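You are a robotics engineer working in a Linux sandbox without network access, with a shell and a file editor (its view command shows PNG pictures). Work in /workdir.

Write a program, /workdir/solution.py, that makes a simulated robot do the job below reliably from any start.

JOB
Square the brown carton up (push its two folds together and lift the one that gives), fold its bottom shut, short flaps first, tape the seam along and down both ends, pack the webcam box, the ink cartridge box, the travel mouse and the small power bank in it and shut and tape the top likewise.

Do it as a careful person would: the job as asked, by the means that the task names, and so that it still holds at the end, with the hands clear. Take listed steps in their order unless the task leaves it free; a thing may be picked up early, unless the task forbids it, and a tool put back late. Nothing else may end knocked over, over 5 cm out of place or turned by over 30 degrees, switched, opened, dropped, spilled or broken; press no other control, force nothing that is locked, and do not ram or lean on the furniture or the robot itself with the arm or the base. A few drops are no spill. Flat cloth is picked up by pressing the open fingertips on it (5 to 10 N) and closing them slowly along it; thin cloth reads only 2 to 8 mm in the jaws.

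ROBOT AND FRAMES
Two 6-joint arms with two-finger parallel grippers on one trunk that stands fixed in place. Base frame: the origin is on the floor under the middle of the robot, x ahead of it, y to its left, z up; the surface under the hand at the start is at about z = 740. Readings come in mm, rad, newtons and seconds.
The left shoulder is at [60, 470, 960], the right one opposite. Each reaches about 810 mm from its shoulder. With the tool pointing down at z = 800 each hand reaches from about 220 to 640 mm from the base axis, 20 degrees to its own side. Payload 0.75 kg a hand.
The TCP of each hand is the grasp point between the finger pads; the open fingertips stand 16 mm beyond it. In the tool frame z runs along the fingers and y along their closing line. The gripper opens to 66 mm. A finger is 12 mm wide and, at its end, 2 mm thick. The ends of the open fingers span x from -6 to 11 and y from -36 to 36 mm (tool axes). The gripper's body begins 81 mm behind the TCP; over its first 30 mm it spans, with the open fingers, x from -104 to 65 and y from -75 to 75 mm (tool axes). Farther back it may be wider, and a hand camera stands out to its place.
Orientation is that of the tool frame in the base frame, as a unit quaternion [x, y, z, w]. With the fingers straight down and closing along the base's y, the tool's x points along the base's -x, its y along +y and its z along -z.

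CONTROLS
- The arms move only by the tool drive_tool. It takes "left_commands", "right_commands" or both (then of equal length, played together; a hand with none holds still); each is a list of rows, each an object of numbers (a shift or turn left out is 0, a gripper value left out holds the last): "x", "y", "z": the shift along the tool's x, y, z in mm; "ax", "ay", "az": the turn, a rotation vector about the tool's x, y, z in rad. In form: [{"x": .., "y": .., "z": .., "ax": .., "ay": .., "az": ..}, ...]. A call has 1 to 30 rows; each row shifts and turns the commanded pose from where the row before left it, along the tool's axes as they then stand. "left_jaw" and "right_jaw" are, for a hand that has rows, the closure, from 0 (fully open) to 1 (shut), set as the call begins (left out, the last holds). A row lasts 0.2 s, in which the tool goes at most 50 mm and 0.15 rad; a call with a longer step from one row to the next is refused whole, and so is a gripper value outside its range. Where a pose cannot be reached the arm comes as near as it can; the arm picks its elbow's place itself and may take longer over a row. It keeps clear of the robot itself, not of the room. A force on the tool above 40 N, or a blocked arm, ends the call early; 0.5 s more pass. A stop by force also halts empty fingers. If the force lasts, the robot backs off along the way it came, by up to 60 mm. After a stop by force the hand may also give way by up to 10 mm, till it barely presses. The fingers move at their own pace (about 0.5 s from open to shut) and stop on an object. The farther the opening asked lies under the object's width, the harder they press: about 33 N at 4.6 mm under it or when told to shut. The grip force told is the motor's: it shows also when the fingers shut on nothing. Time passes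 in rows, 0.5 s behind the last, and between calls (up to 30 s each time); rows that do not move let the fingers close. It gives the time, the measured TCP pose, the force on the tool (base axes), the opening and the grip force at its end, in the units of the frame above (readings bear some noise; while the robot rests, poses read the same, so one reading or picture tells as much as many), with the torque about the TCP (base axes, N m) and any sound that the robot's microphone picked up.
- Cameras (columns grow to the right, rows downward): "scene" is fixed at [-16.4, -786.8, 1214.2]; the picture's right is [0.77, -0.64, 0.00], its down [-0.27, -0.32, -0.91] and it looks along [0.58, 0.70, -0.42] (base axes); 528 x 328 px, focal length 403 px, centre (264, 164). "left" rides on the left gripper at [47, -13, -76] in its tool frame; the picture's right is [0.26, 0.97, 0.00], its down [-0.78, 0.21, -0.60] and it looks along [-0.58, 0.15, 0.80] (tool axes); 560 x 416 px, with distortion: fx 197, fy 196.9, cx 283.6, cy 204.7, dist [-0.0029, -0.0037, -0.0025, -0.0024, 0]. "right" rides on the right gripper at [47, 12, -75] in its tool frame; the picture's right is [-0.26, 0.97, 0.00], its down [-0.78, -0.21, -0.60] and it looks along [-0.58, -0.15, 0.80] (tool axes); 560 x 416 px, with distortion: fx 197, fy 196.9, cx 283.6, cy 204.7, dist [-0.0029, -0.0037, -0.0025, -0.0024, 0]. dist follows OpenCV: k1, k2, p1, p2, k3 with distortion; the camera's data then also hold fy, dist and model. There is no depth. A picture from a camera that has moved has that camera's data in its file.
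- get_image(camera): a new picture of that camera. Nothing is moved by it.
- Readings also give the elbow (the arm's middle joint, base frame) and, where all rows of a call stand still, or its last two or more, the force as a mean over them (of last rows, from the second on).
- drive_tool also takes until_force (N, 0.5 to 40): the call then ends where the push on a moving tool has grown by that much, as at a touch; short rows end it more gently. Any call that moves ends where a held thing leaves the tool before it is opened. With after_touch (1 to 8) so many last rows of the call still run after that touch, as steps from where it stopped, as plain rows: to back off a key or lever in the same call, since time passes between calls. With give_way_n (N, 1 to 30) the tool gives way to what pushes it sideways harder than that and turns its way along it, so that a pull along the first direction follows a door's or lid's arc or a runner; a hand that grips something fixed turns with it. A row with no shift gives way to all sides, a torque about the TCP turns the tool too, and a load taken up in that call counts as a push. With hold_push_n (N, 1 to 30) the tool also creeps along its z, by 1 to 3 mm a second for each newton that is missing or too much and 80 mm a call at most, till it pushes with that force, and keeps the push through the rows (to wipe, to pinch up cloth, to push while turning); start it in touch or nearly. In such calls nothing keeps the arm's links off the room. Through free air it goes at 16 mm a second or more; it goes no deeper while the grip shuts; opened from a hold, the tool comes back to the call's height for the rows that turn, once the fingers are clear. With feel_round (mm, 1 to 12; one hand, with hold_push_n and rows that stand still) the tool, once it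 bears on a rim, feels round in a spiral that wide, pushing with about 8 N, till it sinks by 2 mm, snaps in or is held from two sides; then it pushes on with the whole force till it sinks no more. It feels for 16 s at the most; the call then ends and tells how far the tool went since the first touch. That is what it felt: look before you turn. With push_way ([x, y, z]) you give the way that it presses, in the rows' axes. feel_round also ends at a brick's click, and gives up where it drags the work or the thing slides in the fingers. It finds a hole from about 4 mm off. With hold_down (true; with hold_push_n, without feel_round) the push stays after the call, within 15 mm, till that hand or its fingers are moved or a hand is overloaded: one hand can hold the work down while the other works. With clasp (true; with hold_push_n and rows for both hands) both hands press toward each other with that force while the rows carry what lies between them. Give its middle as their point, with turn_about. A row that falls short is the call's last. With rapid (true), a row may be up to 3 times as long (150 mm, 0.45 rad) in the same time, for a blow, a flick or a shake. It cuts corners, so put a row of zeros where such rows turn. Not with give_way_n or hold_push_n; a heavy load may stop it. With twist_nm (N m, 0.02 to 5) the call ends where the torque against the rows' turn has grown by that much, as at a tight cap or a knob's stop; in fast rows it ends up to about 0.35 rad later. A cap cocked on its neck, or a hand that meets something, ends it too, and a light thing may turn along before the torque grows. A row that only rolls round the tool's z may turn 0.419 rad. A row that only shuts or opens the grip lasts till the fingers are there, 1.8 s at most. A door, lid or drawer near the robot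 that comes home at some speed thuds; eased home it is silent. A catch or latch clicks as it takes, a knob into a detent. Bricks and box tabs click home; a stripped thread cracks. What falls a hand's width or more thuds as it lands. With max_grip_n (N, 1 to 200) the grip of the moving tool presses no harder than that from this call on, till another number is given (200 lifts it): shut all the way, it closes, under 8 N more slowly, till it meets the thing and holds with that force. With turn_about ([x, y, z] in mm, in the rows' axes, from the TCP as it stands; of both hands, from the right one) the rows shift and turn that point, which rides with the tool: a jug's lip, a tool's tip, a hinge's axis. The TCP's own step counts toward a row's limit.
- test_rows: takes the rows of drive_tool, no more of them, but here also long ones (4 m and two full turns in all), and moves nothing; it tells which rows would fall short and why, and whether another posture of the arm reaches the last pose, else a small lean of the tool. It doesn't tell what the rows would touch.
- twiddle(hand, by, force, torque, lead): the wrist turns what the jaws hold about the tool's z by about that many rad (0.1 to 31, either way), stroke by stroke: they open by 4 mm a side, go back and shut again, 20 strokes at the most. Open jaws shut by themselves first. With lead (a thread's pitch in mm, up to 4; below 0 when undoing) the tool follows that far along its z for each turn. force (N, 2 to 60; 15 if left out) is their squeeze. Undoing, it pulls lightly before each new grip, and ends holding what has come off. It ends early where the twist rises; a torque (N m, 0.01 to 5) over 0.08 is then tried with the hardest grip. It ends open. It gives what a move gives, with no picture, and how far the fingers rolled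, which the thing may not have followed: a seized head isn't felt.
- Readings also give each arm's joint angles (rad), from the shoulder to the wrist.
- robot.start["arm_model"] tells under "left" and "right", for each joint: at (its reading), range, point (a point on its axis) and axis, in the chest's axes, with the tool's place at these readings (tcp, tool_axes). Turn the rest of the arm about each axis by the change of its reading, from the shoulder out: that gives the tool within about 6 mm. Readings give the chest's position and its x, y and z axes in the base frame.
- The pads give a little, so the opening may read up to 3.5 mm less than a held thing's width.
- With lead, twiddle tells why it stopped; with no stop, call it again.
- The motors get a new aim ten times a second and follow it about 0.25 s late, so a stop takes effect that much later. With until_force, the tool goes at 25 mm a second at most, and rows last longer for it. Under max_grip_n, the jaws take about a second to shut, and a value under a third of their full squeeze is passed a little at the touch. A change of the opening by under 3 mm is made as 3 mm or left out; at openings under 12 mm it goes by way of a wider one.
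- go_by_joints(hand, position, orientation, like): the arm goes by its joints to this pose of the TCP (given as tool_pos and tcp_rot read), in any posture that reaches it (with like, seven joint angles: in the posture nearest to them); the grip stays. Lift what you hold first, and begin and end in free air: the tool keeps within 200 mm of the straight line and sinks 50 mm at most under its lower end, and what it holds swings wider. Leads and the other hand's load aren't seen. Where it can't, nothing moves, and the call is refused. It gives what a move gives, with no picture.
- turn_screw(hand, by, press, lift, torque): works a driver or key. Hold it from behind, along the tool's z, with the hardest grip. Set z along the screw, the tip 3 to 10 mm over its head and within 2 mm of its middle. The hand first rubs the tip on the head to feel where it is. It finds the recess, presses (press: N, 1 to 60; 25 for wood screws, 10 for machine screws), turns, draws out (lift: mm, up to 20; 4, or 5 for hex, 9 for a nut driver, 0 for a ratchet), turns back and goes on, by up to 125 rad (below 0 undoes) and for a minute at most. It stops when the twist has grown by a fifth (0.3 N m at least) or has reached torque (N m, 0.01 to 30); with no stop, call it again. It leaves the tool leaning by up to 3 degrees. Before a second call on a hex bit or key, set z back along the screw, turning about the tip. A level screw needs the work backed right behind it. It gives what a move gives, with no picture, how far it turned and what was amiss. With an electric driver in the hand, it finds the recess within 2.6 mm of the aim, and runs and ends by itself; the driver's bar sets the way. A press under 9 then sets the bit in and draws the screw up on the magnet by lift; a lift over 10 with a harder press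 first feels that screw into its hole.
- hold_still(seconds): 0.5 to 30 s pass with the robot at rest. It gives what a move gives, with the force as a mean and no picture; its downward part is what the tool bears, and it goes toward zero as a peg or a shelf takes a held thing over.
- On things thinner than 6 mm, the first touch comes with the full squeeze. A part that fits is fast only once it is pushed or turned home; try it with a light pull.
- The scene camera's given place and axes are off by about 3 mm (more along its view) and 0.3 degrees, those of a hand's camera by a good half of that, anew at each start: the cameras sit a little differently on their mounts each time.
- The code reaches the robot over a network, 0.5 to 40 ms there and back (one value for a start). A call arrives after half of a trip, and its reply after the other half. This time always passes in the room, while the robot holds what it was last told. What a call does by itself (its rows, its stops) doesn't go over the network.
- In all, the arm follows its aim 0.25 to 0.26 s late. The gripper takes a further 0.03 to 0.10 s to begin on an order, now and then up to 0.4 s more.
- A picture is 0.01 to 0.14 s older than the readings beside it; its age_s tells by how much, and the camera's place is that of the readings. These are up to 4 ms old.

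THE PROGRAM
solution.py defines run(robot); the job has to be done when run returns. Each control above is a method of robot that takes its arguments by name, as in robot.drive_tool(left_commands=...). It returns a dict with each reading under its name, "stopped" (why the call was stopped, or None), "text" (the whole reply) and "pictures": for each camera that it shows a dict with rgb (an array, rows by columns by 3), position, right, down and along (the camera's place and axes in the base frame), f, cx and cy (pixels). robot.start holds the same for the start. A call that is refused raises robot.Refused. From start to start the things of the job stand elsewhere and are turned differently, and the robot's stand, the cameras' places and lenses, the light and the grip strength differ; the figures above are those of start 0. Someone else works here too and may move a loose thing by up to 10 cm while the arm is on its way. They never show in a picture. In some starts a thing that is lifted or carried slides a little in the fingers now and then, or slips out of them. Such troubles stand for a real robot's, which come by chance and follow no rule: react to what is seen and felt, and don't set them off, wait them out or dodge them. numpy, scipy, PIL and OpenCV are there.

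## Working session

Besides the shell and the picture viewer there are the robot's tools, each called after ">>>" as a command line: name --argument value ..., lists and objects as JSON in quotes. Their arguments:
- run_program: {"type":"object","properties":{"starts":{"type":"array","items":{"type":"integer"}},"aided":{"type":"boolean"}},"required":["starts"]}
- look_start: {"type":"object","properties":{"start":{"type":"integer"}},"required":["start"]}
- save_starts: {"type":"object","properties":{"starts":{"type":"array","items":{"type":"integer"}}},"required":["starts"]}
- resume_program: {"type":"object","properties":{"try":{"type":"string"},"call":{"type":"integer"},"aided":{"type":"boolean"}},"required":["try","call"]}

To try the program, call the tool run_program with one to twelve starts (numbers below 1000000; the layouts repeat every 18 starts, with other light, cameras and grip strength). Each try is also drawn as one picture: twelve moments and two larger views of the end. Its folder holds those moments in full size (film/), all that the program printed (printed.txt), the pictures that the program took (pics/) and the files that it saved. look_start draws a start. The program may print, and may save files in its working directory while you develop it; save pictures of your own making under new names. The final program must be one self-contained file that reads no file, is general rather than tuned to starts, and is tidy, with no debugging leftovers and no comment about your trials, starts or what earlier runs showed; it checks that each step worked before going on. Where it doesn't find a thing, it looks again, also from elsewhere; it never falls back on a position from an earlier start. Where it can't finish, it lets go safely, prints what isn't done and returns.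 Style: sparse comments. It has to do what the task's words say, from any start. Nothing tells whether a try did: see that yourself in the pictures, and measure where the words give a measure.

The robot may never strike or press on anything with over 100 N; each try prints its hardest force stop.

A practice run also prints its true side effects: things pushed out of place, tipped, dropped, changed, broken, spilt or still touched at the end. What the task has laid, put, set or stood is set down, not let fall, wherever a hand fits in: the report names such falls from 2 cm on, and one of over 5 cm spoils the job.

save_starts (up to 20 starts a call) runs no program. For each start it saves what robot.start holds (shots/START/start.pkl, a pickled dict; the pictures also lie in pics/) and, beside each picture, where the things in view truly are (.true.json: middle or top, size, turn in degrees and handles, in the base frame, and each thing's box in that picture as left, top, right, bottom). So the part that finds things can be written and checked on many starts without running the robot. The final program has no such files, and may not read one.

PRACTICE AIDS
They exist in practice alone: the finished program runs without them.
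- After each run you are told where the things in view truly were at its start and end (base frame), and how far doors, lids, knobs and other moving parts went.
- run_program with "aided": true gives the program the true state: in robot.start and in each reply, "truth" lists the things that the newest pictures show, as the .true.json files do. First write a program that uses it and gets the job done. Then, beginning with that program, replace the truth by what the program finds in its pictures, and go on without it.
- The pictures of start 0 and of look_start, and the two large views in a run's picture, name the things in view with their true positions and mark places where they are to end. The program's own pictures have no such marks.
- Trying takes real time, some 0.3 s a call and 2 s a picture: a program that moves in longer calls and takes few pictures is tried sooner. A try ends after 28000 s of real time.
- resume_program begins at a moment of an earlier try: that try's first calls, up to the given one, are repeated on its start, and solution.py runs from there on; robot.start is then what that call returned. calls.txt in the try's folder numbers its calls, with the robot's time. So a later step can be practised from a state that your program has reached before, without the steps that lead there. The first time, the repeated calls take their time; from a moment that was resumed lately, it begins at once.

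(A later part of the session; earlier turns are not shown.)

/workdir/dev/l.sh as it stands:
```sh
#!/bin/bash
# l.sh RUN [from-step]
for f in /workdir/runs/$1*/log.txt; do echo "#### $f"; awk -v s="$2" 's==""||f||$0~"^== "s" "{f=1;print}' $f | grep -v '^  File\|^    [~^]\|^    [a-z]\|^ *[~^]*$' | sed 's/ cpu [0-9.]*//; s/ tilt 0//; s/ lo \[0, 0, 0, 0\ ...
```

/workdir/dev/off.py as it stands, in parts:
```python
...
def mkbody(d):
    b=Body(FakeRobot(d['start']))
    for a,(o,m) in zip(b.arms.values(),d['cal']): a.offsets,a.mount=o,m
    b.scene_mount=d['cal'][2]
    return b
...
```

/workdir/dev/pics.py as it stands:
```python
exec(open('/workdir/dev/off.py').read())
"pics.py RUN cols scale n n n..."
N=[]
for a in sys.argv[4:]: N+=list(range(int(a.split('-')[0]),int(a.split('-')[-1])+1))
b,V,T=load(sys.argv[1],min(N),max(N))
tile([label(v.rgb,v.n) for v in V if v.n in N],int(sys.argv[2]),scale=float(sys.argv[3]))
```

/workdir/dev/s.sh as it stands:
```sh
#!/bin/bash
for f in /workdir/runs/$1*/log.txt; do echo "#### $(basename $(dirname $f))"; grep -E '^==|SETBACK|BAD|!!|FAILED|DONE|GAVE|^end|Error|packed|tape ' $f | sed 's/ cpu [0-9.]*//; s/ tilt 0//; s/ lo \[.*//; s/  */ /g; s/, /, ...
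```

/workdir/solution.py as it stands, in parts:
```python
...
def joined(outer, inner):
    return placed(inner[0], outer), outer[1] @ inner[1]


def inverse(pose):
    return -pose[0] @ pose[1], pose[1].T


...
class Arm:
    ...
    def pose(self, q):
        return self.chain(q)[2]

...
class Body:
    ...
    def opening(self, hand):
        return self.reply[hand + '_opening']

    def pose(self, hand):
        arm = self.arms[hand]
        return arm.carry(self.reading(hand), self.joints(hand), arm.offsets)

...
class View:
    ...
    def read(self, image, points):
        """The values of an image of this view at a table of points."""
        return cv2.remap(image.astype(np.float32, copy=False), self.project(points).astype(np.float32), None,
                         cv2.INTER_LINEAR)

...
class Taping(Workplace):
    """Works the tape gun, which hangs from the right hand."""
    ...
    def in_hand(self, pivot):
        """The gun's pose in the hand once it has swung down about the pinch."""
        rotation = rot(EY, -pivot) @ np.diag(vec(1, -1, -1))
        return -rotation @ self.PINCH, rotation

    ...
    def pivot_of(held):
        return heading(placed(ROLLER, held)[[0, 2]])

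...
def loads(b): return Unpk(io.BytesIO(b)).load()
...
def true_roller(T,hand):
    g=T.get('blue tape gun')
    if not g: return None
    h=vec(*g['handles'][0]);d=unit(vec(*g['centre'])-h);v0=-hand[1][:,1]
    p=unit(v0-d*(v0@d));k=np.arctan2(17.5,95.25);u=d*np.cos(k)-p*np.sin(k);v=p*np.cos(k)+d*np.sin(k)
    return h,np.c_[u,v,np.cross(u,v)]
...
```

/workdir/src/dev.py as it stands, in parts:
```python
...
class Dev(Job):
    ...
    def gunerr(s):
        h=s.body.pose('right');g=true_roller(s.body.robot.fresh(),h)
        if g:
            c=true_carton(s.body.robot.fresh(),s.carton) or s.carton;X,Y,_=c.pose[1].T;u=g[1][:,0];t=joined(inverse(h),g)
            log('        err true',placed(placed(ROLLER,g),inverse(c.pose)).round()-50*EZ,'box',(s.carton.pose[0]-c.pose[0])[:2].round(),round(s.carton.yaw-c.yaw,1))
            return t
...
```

```bash
cd /workdir; dev/s.sh 080 | grep -v 'heard: [rip,]*snap[rip,snap]*.\]$' | cut -c1-175
```

```text
#### 080_start55
 [survey 0] [clear 29] [square 109] [stand 151] [close 168] [seal 279]
 !! 345 450.2 ['right hand out of reach,approached as far as the arm can: row 7 (row 7: joint 6 at its end (1 is at']
 345 450s SETBACK a pose was out of reach @ shut:1816 seal:2014 seal:1757 tape_near_end:1705 hover:1633
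 366 489s tape [36,212,4]
 BAD err [ 0.8 -1. 0.1] -0.6 true [390.4 -74.5 866.4] yaw -27.5 sh 92 up [90,91,90,90] [seal 377]
 399 536s SETBACK the tape gun is not seen in the hand @ shut:1816 seal:2014 seal:1755 tape_far_end:1656 sight:1595 see_gun_in_hand:1982 see_gun_in_hand:1577
 422 578s tape [40,212,4]
 BAD err [ 0.8 -1.1 0.1] -0.6 true [391. -73.2 866.4] yaw -27.6 sh 92 up [90,91,90,90] [seal 433]
 !! 484 654.2 ['heard: rip,rip']
 543 732s tape [44,212,56] [tip 547] [stand2 568] [pack 584]
 609 827s packed ink ca True ([-16.0,-15.0,26.0],0)
 634 865s packed webcam True ([64.0,-22.0,30.0],0)
 659 901s packed travel True ([54.0,-21.0,72.0],0)
 684 938s packed small True ([-12.0,-21.0,61.0],0) [close2 684] [seal2 814]
 !! 877 1131.1 ['right hand out of reach,approached as far as the arm can: row 1 (row 1: joint 6 at its end (1 is at']
 877 1131s SETBACK a pose was out of reach @ shut:1816 seal:2014 seal:1756 tape_top:1692
 898 1170s tape [40,204,4]
 BAD err [ 4.2 -2.9 0.1] 0.1 true [361.7 -68.6 792.3] yaw -27.4 sh 88 up [90,90,90,90] [seal2 910]
 !! 964 1250.5 ['heard: rip,rip']
 971 1254s SETBACK the tape gun is not seen in the hand @ hut:1816 seal:2014 seal:1756 tape_top:1691 roll_seam:1679 sight:1595 see_gun_in_hand:1982 see_gun_in_hand:1577
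 992 1293s tape [104,204,4]
 BAD err [ 4.2 -3.3 0.1] -0.2 true [364.5 -74.5 792.2] yaw -27.5 sh 88 up [90,90,90,90] [seal2 1003]
 1072 1383s SETBACK the tape gun is not seen in the hand @ hut:1816 seal:2014 seal:1756 tape_top:1691 roll_seam:1679 sight:1595 see_gun_in_hand:1982 see_gun_in_hand:1577
end call 1075
#### 080_start57
 [survey 0] [clear 29] [square 141] [stand 192] [close 209]
 BAD err [-2. -1.6 0.1] -1.0 true [410. -76.1 866.4] yaw -32.6 sh 93 up [96,97,-1,-1] [seal 349]
 373 524s SETBACK the tape gun is not seen in the hand @ shut:1816 seal:2014 seal:1755 tape_far_end:1656 sight:1595 see_gun_in_hand:1982 see_gun_in_hand:1577
 396 564s tape [4,4,4] [seal 440]
 !! 493 675.8 ['heard: rip,rip']
 547 726s SETBACK the tape does not take @ shut:1816 seal:2014 seal:1757 tape_near_end:1711 tries:1651
 569 768s tape [40,208,4]
 BAD err [-1.6 -1.4 0.1] -0.9 true [396.4 -56.4 866.4] yaw -29.5 sh 93 up [90,91,90,90] [seal 580]
 604 816s SETBACK the tape gun is not seen in the hand @ shut:1816 seal:2014 seal:1755 tape_far_end:1656 sight:1595 see_gun_in_hand:1982 see_gun_in_hand:1577
 627 856s tape [40,204,4]
 BAD err [-2. -1.7 0.1] -1.0 true [395.7 -54.4 866.4] yaw -29.6 sh 93 up [90,91,90,90] [seal 638]
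 662 904s SETBACK the tape gun is not seen in the hand @ shut:1816 seal:2014 seal:1755 tape_far_end:1656 sight:1595 see_gun_in_hand:1982 see_gun_in_hand:1577
 685 945s tape [40,204,4]
 BAD err [-2.2 -1.7 0.1] -1.4 true [394.4 -53. 866.4] yaw -29.4 sh 93 up [90,91,90,90] [seal 696]
 !! 716 982.6 stopped in row 6 (right hand): the held thing left the tool; the commanded pose is now the []
 716 983s SETBACK stopped in row 6 (right hand): the held thing left the tool; the commanded pose @ shut:1816 seal:2014 seal:1754 take_gun:1564
end call 719
#### 080_start58
 [survey 0] [clear 29] [square 84] [stand 131] [close 149] [seal 262]
 382 492s tape [32,212,64] [tip 386] [stand2 406] [pack 422]
 446 585s packed ink ca True ([-14.0,-23.0,26.0],0)
 472 623s packed webcam True ([51.0,-20.0,30.0],0)
 498 661s packed travel True ([53.0,-24.0,72.0],0)
 523 698s packed small True ([-11.0,-21.0,61.0],0) [close2 523] [seal2 639]
 !! 702 881.3 ['heard: rip,rip']
 749 946s tape [88,212,100] [tidy 753]
DONE [363.8 -54.5 792.5] yaw -27.6 tilt 1 sh 88 up [90,90,90,90]
end call 757
#### 080_start60
 [survey 0] [clear 29]
 138 210s SETBACK the webcam box could not be gripped @ clear_table:1156 park:1146 pick:1110
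 204 293s SETBACK the webcam box could not be gripped @ clear_table:1156 park:1146 pick:1110
 271 376s SETBACK the webcam box could not be gripped @ clear_table:1156 park:1146 pick:1110
 336 457s SETBACK the webcam box could not be gripped @ clear_table:1156 park:1146 pick:1110
 404 541s SETBACK the webcam box could not be gripped @ clear_table:1156 park:1146 pick:1110
end call 407
#### 080_start62
 [survey 0] [clear 29] [square 91] [stand 138] [close 155] [seal 265]
 361 470s tape [36,212,64] [tip 365] [stand2 385] [pack 401]
 425 562s packed ink ca True ([-17.0,-17.0,26.0],0)
 450 601s packed webcam True ([50.0,-24.0,30.0],0)
 476 638s packed travel True ([53.0,-20.0,72.0],0)
 501 675s packed small True ([-14.0,-21.0,61.0],0) [close2 501] [seal2 617]
 715 910s tape [76,212,108] [tidy 719]
DONE [361.9 -55.2 792.5] yaw -29.5 sh 89 up [90,90,90,90]
end call 723
#### 080_start64
 [survey 0] [clear 29] [square 87] [stand 129]
 BAD err [-7.2 7.3 0.1] -0.9 true [368. -72. 866.4] yaw -31.8 sh 102 up [0,0,-1,0] [close 148] [seal 239]
 !! 288 385.4 ['heard: rip,rip']
 295 393s SETBACK the tape gun is not seen in the hand @ shut:1816 seal:2014 seal:1757 tape_near_end:1706 sight:1595 see_gun_in_hand:1982 see_gun_in_hand:1577
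 316 431s tape [36,212,4]
 BAD err [-4.1 4.1 0.1] 0.4 true [369.9 -73.4 866.4] yaw -35.0 sh 91 up [90,90,90,90] [seal 338]
 !! 389 521.2 ['heard: rip,rip']
 413 546s SETBACK the tape gun is not seen in the hand @ shut:1816 seal:2014 seal:1757 tape_near_end:1713 sight:1595 see_gun_in_hand:1982 see_gun_in_hand:1577
 436 588s tape [56,212,64] [tip 440] [stand2 461] [pack 477]
 518 705s packed ink ca True ([-16.0,-20.0,26.0],0)
 544 746s packed webcam True ([56.0,-27.0,30.0],0)
 569 784s packed travel True ([52.0,-23.0,72.0],0)
 594 822s packed small True ([-14.0,-20.0,61.0],0) [close2 594] [seal2 711]
 !! 770 998.9 ['heard: rip,rip']
 794 1024s SETBACK the tape gun is not seen in the hand @ shut:1816 seal:2014 seal:1757 tape_near_end:1713 sight:1595 see_gun_in_hand:1982 see_gun_in_hand:1577
 816 1066s tape [80,212,4]
 BAD err [-3.8 2.6 0.1] 0.2 true [358. -55. 792.2] yaw -28.4 sh 89 up [90,90,90,90] [seal2 838]
 !! 889 1156.2 ['heard: rip,rip']
 !! 892 1159.3 ['right hand out of reach,approached as far as the arm can: row 11 (row 11: joint 6 at its end (1 is ','heard: rip,rip']
 892 1159s SETBACK a pose was out of reach @ shut:1816 seal:2014 seal:1756 tape_top:1691 roll_seam:1682
 !! 896 1160.2 ['right hand out of reach,approached as far as the arm can: row 2 (row 2: joint 6 at its end (1 is at']
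 !! 899 1165.8 ['right hand out of reach,approached as far as the arm can: row 1 (row 1: joint 6 at its end (1 is at']
 912 1195s tape [72,212,4]
 BAD err [-4.1 3.4 0.1] 0.2 true [362.8 -60. 792.3] yaw -28.8 sh 90 up [90,90,90,90] [seal2 923]
 998 1294s SETBACK the tape gun is not seen in the hand @ shut:1816 seal:2014 seal:1757 tape_near_end:1713 sight:1595 see_gun_in_hand:1982 see_gun_in_hand:1577
end call 1001
#### 080_start66
 [survey 0] [clear 29] [square 94] [stand 136] [close 155] [seal 243]
 289 392s SETBACK the tape gun is not seen in the hand @ hut:1816 seal:2014 seal:1756 tape_top:1690 roll_seam:1674 sight:1595 see_gun_in_hand:1982 see_gun_in_hand:1577
 310 430s tape [40,92,4] [seal 321]
 362 493s SETBACK the tape gun is not seen in the hand @ hut:1816 seal:2014 seal:1756 tape_top:1687 roll_seam:1674 sight:1595 see_gun_in_hand:1982 see_gun_in_hand:1577
 384 532s tape [56,96,4] [seal 396]
 !! 458 618.5 ['heard: rip,rip']
 504 687s tape [60,212,56] [tip 508] [stand2 529]
 !! 541 741.0 ["left hand out of reach,approached as far as the arm can: row 1 (row 1: the arm can't take that pose"]
 541 741s SETBACK a pose was out of reach @ <lambda>:1806 stand_up:1319 reorient:1315 lift_by_flap:1350 grip:357 [pack 554]
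 !! 570 778.2 stopped in row 6 (left hand): the held thing left the tool; the commanded pose is now the []
 570 778s SETBACK stopped in row 6 (left hand): the held thing left the tool; the commanded pose i @ pack:1198 stow:1168 pick:1106
 611 839s packed ink ca True ([-14.0,-16.0,26.0],0)
 636 877s packed webcam True ([53.0,-22.0,30.0],0)
 662 915s packed travel True ([54.0,-20.0,72.0],0)
 687 950s packed small True ([-12.0,-17.0,61.0],0) [close2 687] [seal2 798]
 851 1121s SETBACK the tape gun is not seen in the hand @ hut:1816 seal:2014 seal:1756 tape_top:1691 roll_seam:1674 sight:1595 see_gun_in_hand:1982 see_gun_in_hand:1577
end call 854
#### 080_start69
 [survey 0] [clear 29] [square 92] [stand 134] [close 152]
 BAD err [-4.8 1.4 0.1] -0.1 true [387.4 -82.2 866.4] yaw -30.5 sh 93 up [92,94,-1,-1]
 BAD err [-2.6 1.5 0. ] 0.2 true [388.2 -82. 866.5] yaw -30.8 sh 91 up [92,92,53,90] [seal 247]
 270 368s SETBACK the tape gun is not seen in the hand @ shut:1816 seal:2014 seal:1755 tape_far_end:1656 sight:1595 see_gun_in_hand:1982 see_gun_in_hand:1577
 292 408s tape [4,4,4] [seal 342]
 364 488s SETBACK the tape gun is not seen in the hand @ shut:1816 seal:2014 seal:1755 tape_far_end:1656 sight:1595 see_gun_in_hand:1982 see_gun_in_hand:1577
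 386 528s tape [4,4,4] [seal 435]
 534 704s tape [44,212,56] [tip 538] [stand2 558]
 !! 569 756.7 ["left hand out of reach,approached as far as the arm can: row 1 (row 1: the arm can't take that pose"]
 569 757s SETBACK a pose was out of reach @ <lambda>:1806 stand_up:1319 reorient:1315 lift_by_flap:1350 grip:357 [pack 582]
 608 815s packed ink ca True ([-13.0,-26.0,26.0],0)
 633 854s packed webcam True ([57.0,-20.0,30.0],0)
 658 891s packed travel True ([57.0,-20.0,72.0],0)
 683 926s packed small True ([-9.0,-19.0,61.0],0) [close2 683] [seal2 793]
 !! 845 1096.4 ['right hand out of reach,approached as far as the arm can: row 4 (row 4: joint 6 at its end (1 is at','heard: rip']
 845 1096s SETBACK a pose was out of reach @ shut:1816 seal:2014 seal:1756 tape_top:1691 roll_seam:1682
 !! 849 1097.4 ['right hand out of reach,approached as far as the arm can: row 1 (row 1: joint 6 at its end (1 is at']
 !! 852 1102.8 ['right hand out of reach,approached as far as the arm can: row 1 (row 1: joint 6 at its end (1 is at']
 !! 855 1114.7 stopped in row 19 (right hand): the held thing left the tool; the commanded pose is now th []
 864 1129s tape [40,184,4]
 BAD err [ 0.3 -0. 0.1] 0.1 true [362. -68. 792.2] yaw -30.1 sh 88 up [90,90,90,90] [seal2 876]
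 895 1162s SETBACK the tape gun is not in the hand @ shut:1816 seal:2014 seal:1754 take_gun:1561
end call 898
```

```bash
cd /workdir; for s in 55 66 69; do echo "## $s"; dev/l.sh 080_start$s | grep -E ' gun q|SETBACK the tape|SETBACK a pose|== seal' | sed 's/ box .*//; s/@.*//; s/ was \[[^]]*\]//; s/err true/T/; s/\.\]/]/g; s/\. / /g; s/ [0-9]*s gun//' | cut -c1-100 | head -24; done
```

```text
## 55
== seal call 279 clock 370.6 real 686
 302 q 0.40 seen [ 113 -122 103] piv 40/4 lean 3 side -34  T [ 111 -128 108]
 308 q 0.47 seen [145 -1 10] piv 4/4 lean -30 side 0  T [144 -10 9]
 321 q 0.48 seen [97 -1 22] piv 4/5 lean -0 side 1  T [97 -6 23]
 329 q 0.54 seen [40 4 13] piv 5/6 lean 3 side 4  T [ 39 -10 13]
 332 q 0.51 seen [-24 7 15] piv 6/7 lean 4 side 1  T [-24 -11 13]
 337 q 0.51 seen [-25 -1 34] piv 7/7 lean 0 side 3  T [-26 -16 31]
 345 450s SETBACK a pose was out of reach 
== seal call 377 clock 502.5 real 900
 399 536s SETBACK the tape gun is not seen in the hand 
== seal call 433 clock 590.4 real 1029
 455 q 0.66 seen [114 -70 91] piv 40/20 lean 3 side -18  T [112 -67 93]
 463 q 0.59 seen [145 -4 8] piv 20/20 lean -30 side 1  T [141 1 9]
 477 q 0.65 seen [99 -1 30] piv 20/20 lean 0 side 2  T [94 3 31]
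 483 q 0.61 seen [36 3 13] piv 20/20 lean 3 side 2  T [35 1 14]
 486 q 0.59 seen [-25 -0 14] piv 20/20 lean 4 side -0  T [-27 -2 14]
 495 q 0.55 seen [-146 15 7] piv 20/24 lean 80 side 3  T [-143 -5 9]
 510 q 0.42 seen [-147 -20 -38] piv 24/18 lean 80 side -3  T [-154 -19 -44]
 520 q 0.24 seen [-140 26 -37] piv 18/24 lean 79 side 10  T [-159 -3 -58]
== seal2 call 814 clock 1054.3 real 1669
 838 q 0.48 seen [ 110 -108 108] piv 40/7 lean 3 side -31  T [ 112 -105 113]
 845 q 0.59 seen [146 0 13] piv 7/7 lean -30 side 0  T [149 0 15]
 858 q 0.64 seen [97 5 28] piv 7/8 lean 0 side 3  T [103 6 30]
 864 q 0.58 seen [39 4 13] piv 8/8 lean 4 side 2  T [43 2 13]
## 66
== seal call 243 clock 333.6 real 637
 265 q 0.64 seen [ 112 -114 99] piv 40/8 lean 3 side -34  T [ 110 -115 100]
 270 q 0.52 seen [144 2 9] piv 8/8 lean -30 side 0  T [142 -0 11]
 282 q 0.62 seen [115 -2 30] piv 8/8 lean -0 side 2  T [93 -2 29]
 289 392s SETBACK the tape gun is not seen in the hand 
== seal call 321 clock 442.7 real 827
 345 q 0.63 seen [ 111 -116 95] piv 40/7 lean 3 side -34  T [ 112 -117 97]
 350 q 0.58 seen [144 1 9] piv 7/7 lean -30 side -0  T [142 2 11]
 362 493s SETBACK the tape gun is not seen in the hand 
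== seal call 396 clock 546.0 real 990
 419 q 0.71 seen [107 -76 74] piv 40/20 lean 3 side -21  T [109 -72 74]
 425 q 0.57 seen [150 2 8] piv 20/20 lean -30 side -0  T [147 3 9]
 439 q 0.61 seen [96 -0 27] piv 20/21 lean -0 side 2  T [94 2 29]
 445 q 0.50 seen [43 -3 13] piv 21/20 lean 4 side 2  T [41 0 13]
 448 q 0.50 seen [-21 6 21] piv 20/22 lean 4 side 1  T [-24 6 13]
 453 q 0.48 seen [-23 3 37] piv 22/22 lean 0 side 3  T [-25 -2 29]
 464 q 0.47 seen [-147 -8 7] piv 22/19 lean 80 side -1  T [-151 -5 3]
 480 q 0.50 seen [-141 -8 -37] piv 19/17 lean 80 side -0  T [-155 -3 -47]
 541 741s SETBACK a pose was out of reach 
== seal2 call 798 clock 1056.8 real 1662
 822 q 0.68 seen [115 -80 75] piv 40/19 lean 4 side -22  T [118 -78 76]
 828 q 0.54 seen [145 1 10] piv 19/19 lean -30 side 0  T [146 3 10]
 840 q 0.62 seen [96 -2 24] piv 19/19 lean 0 side 2  T [101 1 25]
 848 q 0.57 seen [ 74 -2 -14] piv 19/21 lean 4 side 2  T [125 -8 -19]
## 69
== seal call 247 clock 333.4 real 650
 270 368s SETBACK the tape gun is not seen in the hand 
== seal call 342 clock 454.6 real 852
 364 488s SETBACK the tape gun is not seen in the hand 
== seal call 435 clock 574.2 real 1040
 459 q 0.66 seen [116 7 54] piv 40/44 lean 3 side 2  T [114 8 55]
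 466 q 0.54 seen [143 1 4] piv 44/45 lean -30 side 0  T [139 1 8]
 480 q 0.63 seen [99 2 30] piv 45/45 lean -0 side 3  T [100 3 30]
 486 q 0.49 seen [44 -2 13] piv 45/43 lean 3 side 0  T [37 -1 13]
 489 q 0.61 seen [-22 4 11] piv 43/44 lean 3 side 2  T [-30 3 13]
 496 q 0.61 seen [-146 -0 12] piv 44/44 lean 80 side 2  T [-152 -0 11]
 511 q 0.58 seen [-142 -1 -37] piv 44/43 lean 80 side 2  T [-147 -0 -44]
 569 757s SETBACK a pose was out of reach 
== seal2 call 793 clock 1032.8 real 1681
 814 q 0.65 seen [115 -79 80] piv 40/19 lean 3 side -20  T [119 -78 81]
 819 q 0.54 seen [145 -1 9] piv 19/19 lean -22 side 0  T [150 -1 10]
 833 q 0.63 seen [97 3 27] piv 19/18 lean 0 side 2  T [103 1 29]
 841 q 0.47 seen [41 1 13] piv 18/18 lean 3 side 1  T [38 -1 13]
 844 q 0.56 seen [-27 -2 8] piv 18/17 lean 4 side 1  T [-28 1 13]
 845 1096s SETBACK a pose was out of reach 
== seal2 call 876 clock 1141.9 real 1867
 895 1162s SETBACK the tape gun is not in the hand 
```

```bash
cd /workdir; cat dev/i9.py; python dev/pics.py 080_start69 4 0.62 266-270 362-364
```

```text
exec(open('/workdir/dev/off.py').read())
D=pickle.load(open('/workdir/v/inhand.pkl','rb'));j=Taping.__new__(Taping);E=[];last=None
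class B:
    def pose(s,h): return s.h
    def opening(s,h): return 22
j.body=B()
for r,W,h,g,c in D:
    if len(W)==3 or W[0].openings['right']>22.4: continue
    z=placed(placed(ROLLER,g),inverse(c.pose))[2]-50.5
    if z>52: j.held=j.in_hand(40)
    j.body.h=h;j.carton=c;j.held=j.see_gun_in_hand(W);e=(placed(ROLLER,joined(h,j.held))-placed(ROLLER,g))@g[1];E.append(np.r_[e,QUAL[0],int(r)])
E=np.array(E);print('mean',E[:,:3].mean(0),'sd',E[:,:3].std(0),'q min %.2f'%E[:,3].min())
for r in np.unique(E[:,4]): print(r,E[E[:,4]==r,2].round().astype(int),E[E[:,4]==r,0].round().astype(int))
```

View /workdir/v/a.png

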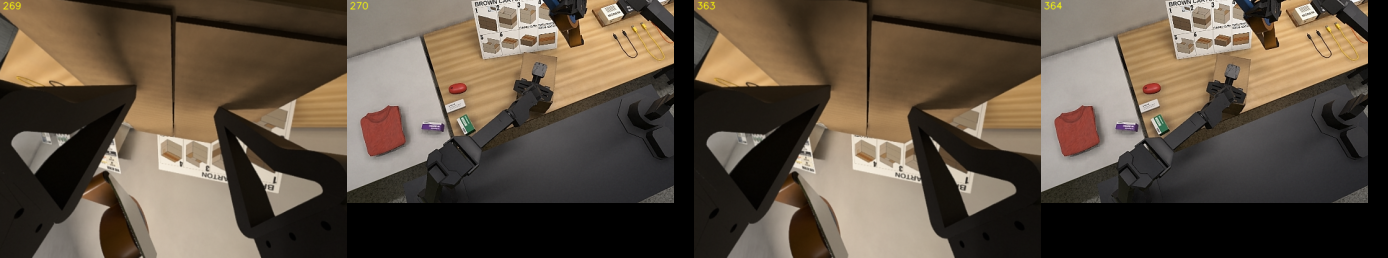

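```bash
cd /workdir; export OMP_NUM_THREADS=1 OPENBLAS_NUM_THREADS=1; grep -A32 'def take_gun' runs/075_start43/solution.py | head -34; grep 'GRASP, PINCH' runs/075_start43/solution.py; cat > dev/k3.py <<'E'
exec(open('/workdir/dev/off.py').read())
for run in sys.argv[1:]:
  for f in sorted(glob.glob('/workdir/runs/%s/data.pkl'%run)):
    d=loads(open(f,'rb').read());b=mkbody(d);S={s['n']:s for s in d['shots']};last=-99;out=[]
    for m in d['marks']:
        if m['what']!='gun': continue
        first=abs(Taping.pivot_of(m['held'])-Taping.pivot_of(Taping.in_hand(Taping,40)))<1e-6 or (run<'076' and m['n']-last>45);last=m['n']
        if not first: continue
        s=S[m['n']];b.reply=s['reply'];h=b.pose('right');g=true_roller(s['T'],h)
        if g:
            t=joined(inverse(h),g);out.append('%d: piv %.0f tcp %s op %.1f F %.0f'%(m['n'],Taping.pivot_of(t),inverse(t)[0].round().astype(int),b.opening('right'),s['reply']['right_finger_force']))
        else: out.append('%d none'%m['n'])
    print(f.split('/')[-2],' | '.join(out))
E
python dev/k3.py '075*' '079*' '080*'
```

```text
    def take_gun(self):
        body = self.body
        self.see_gun()
        for _ in range(3):
            self.travel(right=moved(self.grip_on_gun(), 100 * EZ))
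            body.go(right=moved(self.grip_on_gun(), 55 * EZ), rest=1)
            body.settle('right')
            gun, quality = fit(body.look('right', 'scene'), GUN, self.gun, sliding(12, 5))
            if quality > 0.3:
                self.gun = gun
                break
            body.lift(100, 'right')
            self.see_gun()
        grip = self.grip_on_gun()
        body.go(right=moved(grip, 35 * EZ), step=12, rest=1)
        body.settle('right', within=1.5)
        body.go(right=grip, step=10, rest=1)
        body.settle('right')
        body.grip('right', 0)
        if body.opening('right') < 10:
            raise Setback('the tape gun is not in the hand')
        self.held, self.gun_home = self.in_hand(52), self.gun_home or self.gun
        body.load['right'] = placed(np.concatenate([lump.points for lump in GUN]), self.held)
        body.go(right=moved(grip, 250 * EZ), step=20, rest=2)
        self.travel(right=self.ASIDE)

    def pivoted(self, angle):
        return joined((np.zeros(3), rot(EY, -angle)), self.held)

    def see_gun_in_hand(self, views, anew):
        """The gun's pose in the hand. Unless it is seen anew, it has only turned about the pinch."""
        hand = self.body.pose('right')
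        guesses = [joined(hand, self.pivoted(angle)) for angle in range(-28, 25, 4)]
    GRASP, PINCH = vec(46, 0, 1), vec(32, 0, -3)
075_start36 289: piv 32 tcp [40  4 -6] op 21.6 F 33 | 659: piv 32 tcp [40  3 -6] op 21.6 F 33 | 749: piv 30 tcp [42  3 -6] op 21.6 F 33 | 836: piv 32 tcp [40  3 -6] op 21.6 F 33 | 926: piv 32 tcp [40  3 -6] op 21.6 F 33 | 1020: piv 29 tcp [41  3 -5] op 21.6 F 34
075_start38 282: piv 42 tcp [34  0 -5] op 21.7 F 31 | 603: piv 36 tcp [38  0 -2] op 21.7 F 31 | 693: piv 38 tcp [36  0 -3] op 21.7 F 30 | 781: piv 37 tcp [37  0 -3] op 21.7 F 31 | 866: piv 33 tcp [38  0 -1] op 21.7 F 31 | 965: piv 38 tcp [37  0 -3] op 21.7 F 31
075_start39 
075_start41 284: piv 51 tcp [27 -2 -5] op 21.6 F 22 | 641: piv 50 tcp [33 -2 -6] op 21.6 F 22
075_start43 285: piv 41 tcp [40  3 -6] op 21.6 F 25 | 640: piv 31 tcp [41  3 -4] op 21.6 F 25 | 725: piv 32 tcp [39  3 -4] op 21.6 F 25 | 810: piv 37 tcp [38  3 -5] op 21.6 F 25
075_start45 310: piv 38 tcp [39 -2 -8] op 21.8 F 28 | 633: piv 43 tcp [38 -2 -8] op 21.8 F 28 | 723: piv 40 tcp [38 -3 -8] op 21.8 F 28 | 813: piv 34 tcp [41 -2 -6] op 21.8 F 28 | 915: piv 41 tcp [37 -2 -7] op 21.8 F 28 | 1005: piv 37 tcp [39 -2 -4] op 21.8 F 28
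075_start47 
075_start49 265: piv 40 tcp [40  1  0] op 21.6 F 33 | 597: piv 44 tcp [38  1 -2] op 21.6 F 33 | 683: piv 44 tcp [38  1 -2] op 21.6 F 33 | 767: piv 40 tcp [40  2  0] op 21.6 F 33 | 849: piv 41 tcp [39  2  0] op 21.6 F 33 | 937: piv 40 tcp [39  2  2] op 21.6 F 33
079_start43 644: piv 34 tcp [39  3 -4] op 21.6 F 25
080_start55 302: piv 2 tcp [42  2  3] op 21.7 F 33 | 399: piv 1 tcp [43  2  1] op 21.7 F 33 | 455: piv 21 tcp [40  2 -1] op 21.7 F 33 | 838: piv 7 tcp [44  2  1] op 21.7 F 33 | 934: piv 3 tcp [43  2 -1] op 21.7 F 33 | 1027: piv 1 tcp [42  2  1] op 21.7 F 33
080_start57 373: piv 2 tcp [47  4  6] op 21.7 F 33 | 464: piv 25 tcp [41  4  3] op 21.7 F 33 | 604: piv 1 tcp [47  4  4] op 21.7 F 33 | 662: piv 1 tcp [46  4  3] op 21.7 F 33
080_start58 285: piv 54 tcp [33 -3  1] op 21.6 F 29 | 664: piv 45 tcp [33 -2  3] op 21.6 F 29
080_start60 
080_start62 288: piv 44 tcp [35 -3  2] op 21.8 F 33 | 639: piv 42 tcp [39 -2  2] op 21.8 F 33
080_start64 260: piv 24 tcp [41 -2 -1] op 21.8 F 32 | 359: piv 25 tcp [41 -1 -2] op 21.8 F 33 | 735: piv 28 tcp [39 -2 -3] op 21.8 F 33 | 860: piv 26 tcp [41 -1 -1] op 21.8 F 33 | 946: piv 29 tcp [40 -2 -3] op 21.8 F 33
080_start66 265: piv 7 tcp [42 -3  2] op 21.6 F 33 | 345: piv 7 tcp [39 -3  3] op 21.6 F 33 | 419: piv 21 tcp [41 -2  1] op 21.6 F 33 | 822: piv 19 tcp [40 -2  0] op 21.6 F 33
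080_start69 270: piv 1 tcp [43 -2 -1] op 21.8 F 32 | 364: piv -0 tcp [42 -1 -1] op 21.8 F 32 | 459: piv 45 tcp [31 -1  6] op 21.8 F 32 | 814: piv 19 tcp [40 -1 -5] op 21.8 F 31
```

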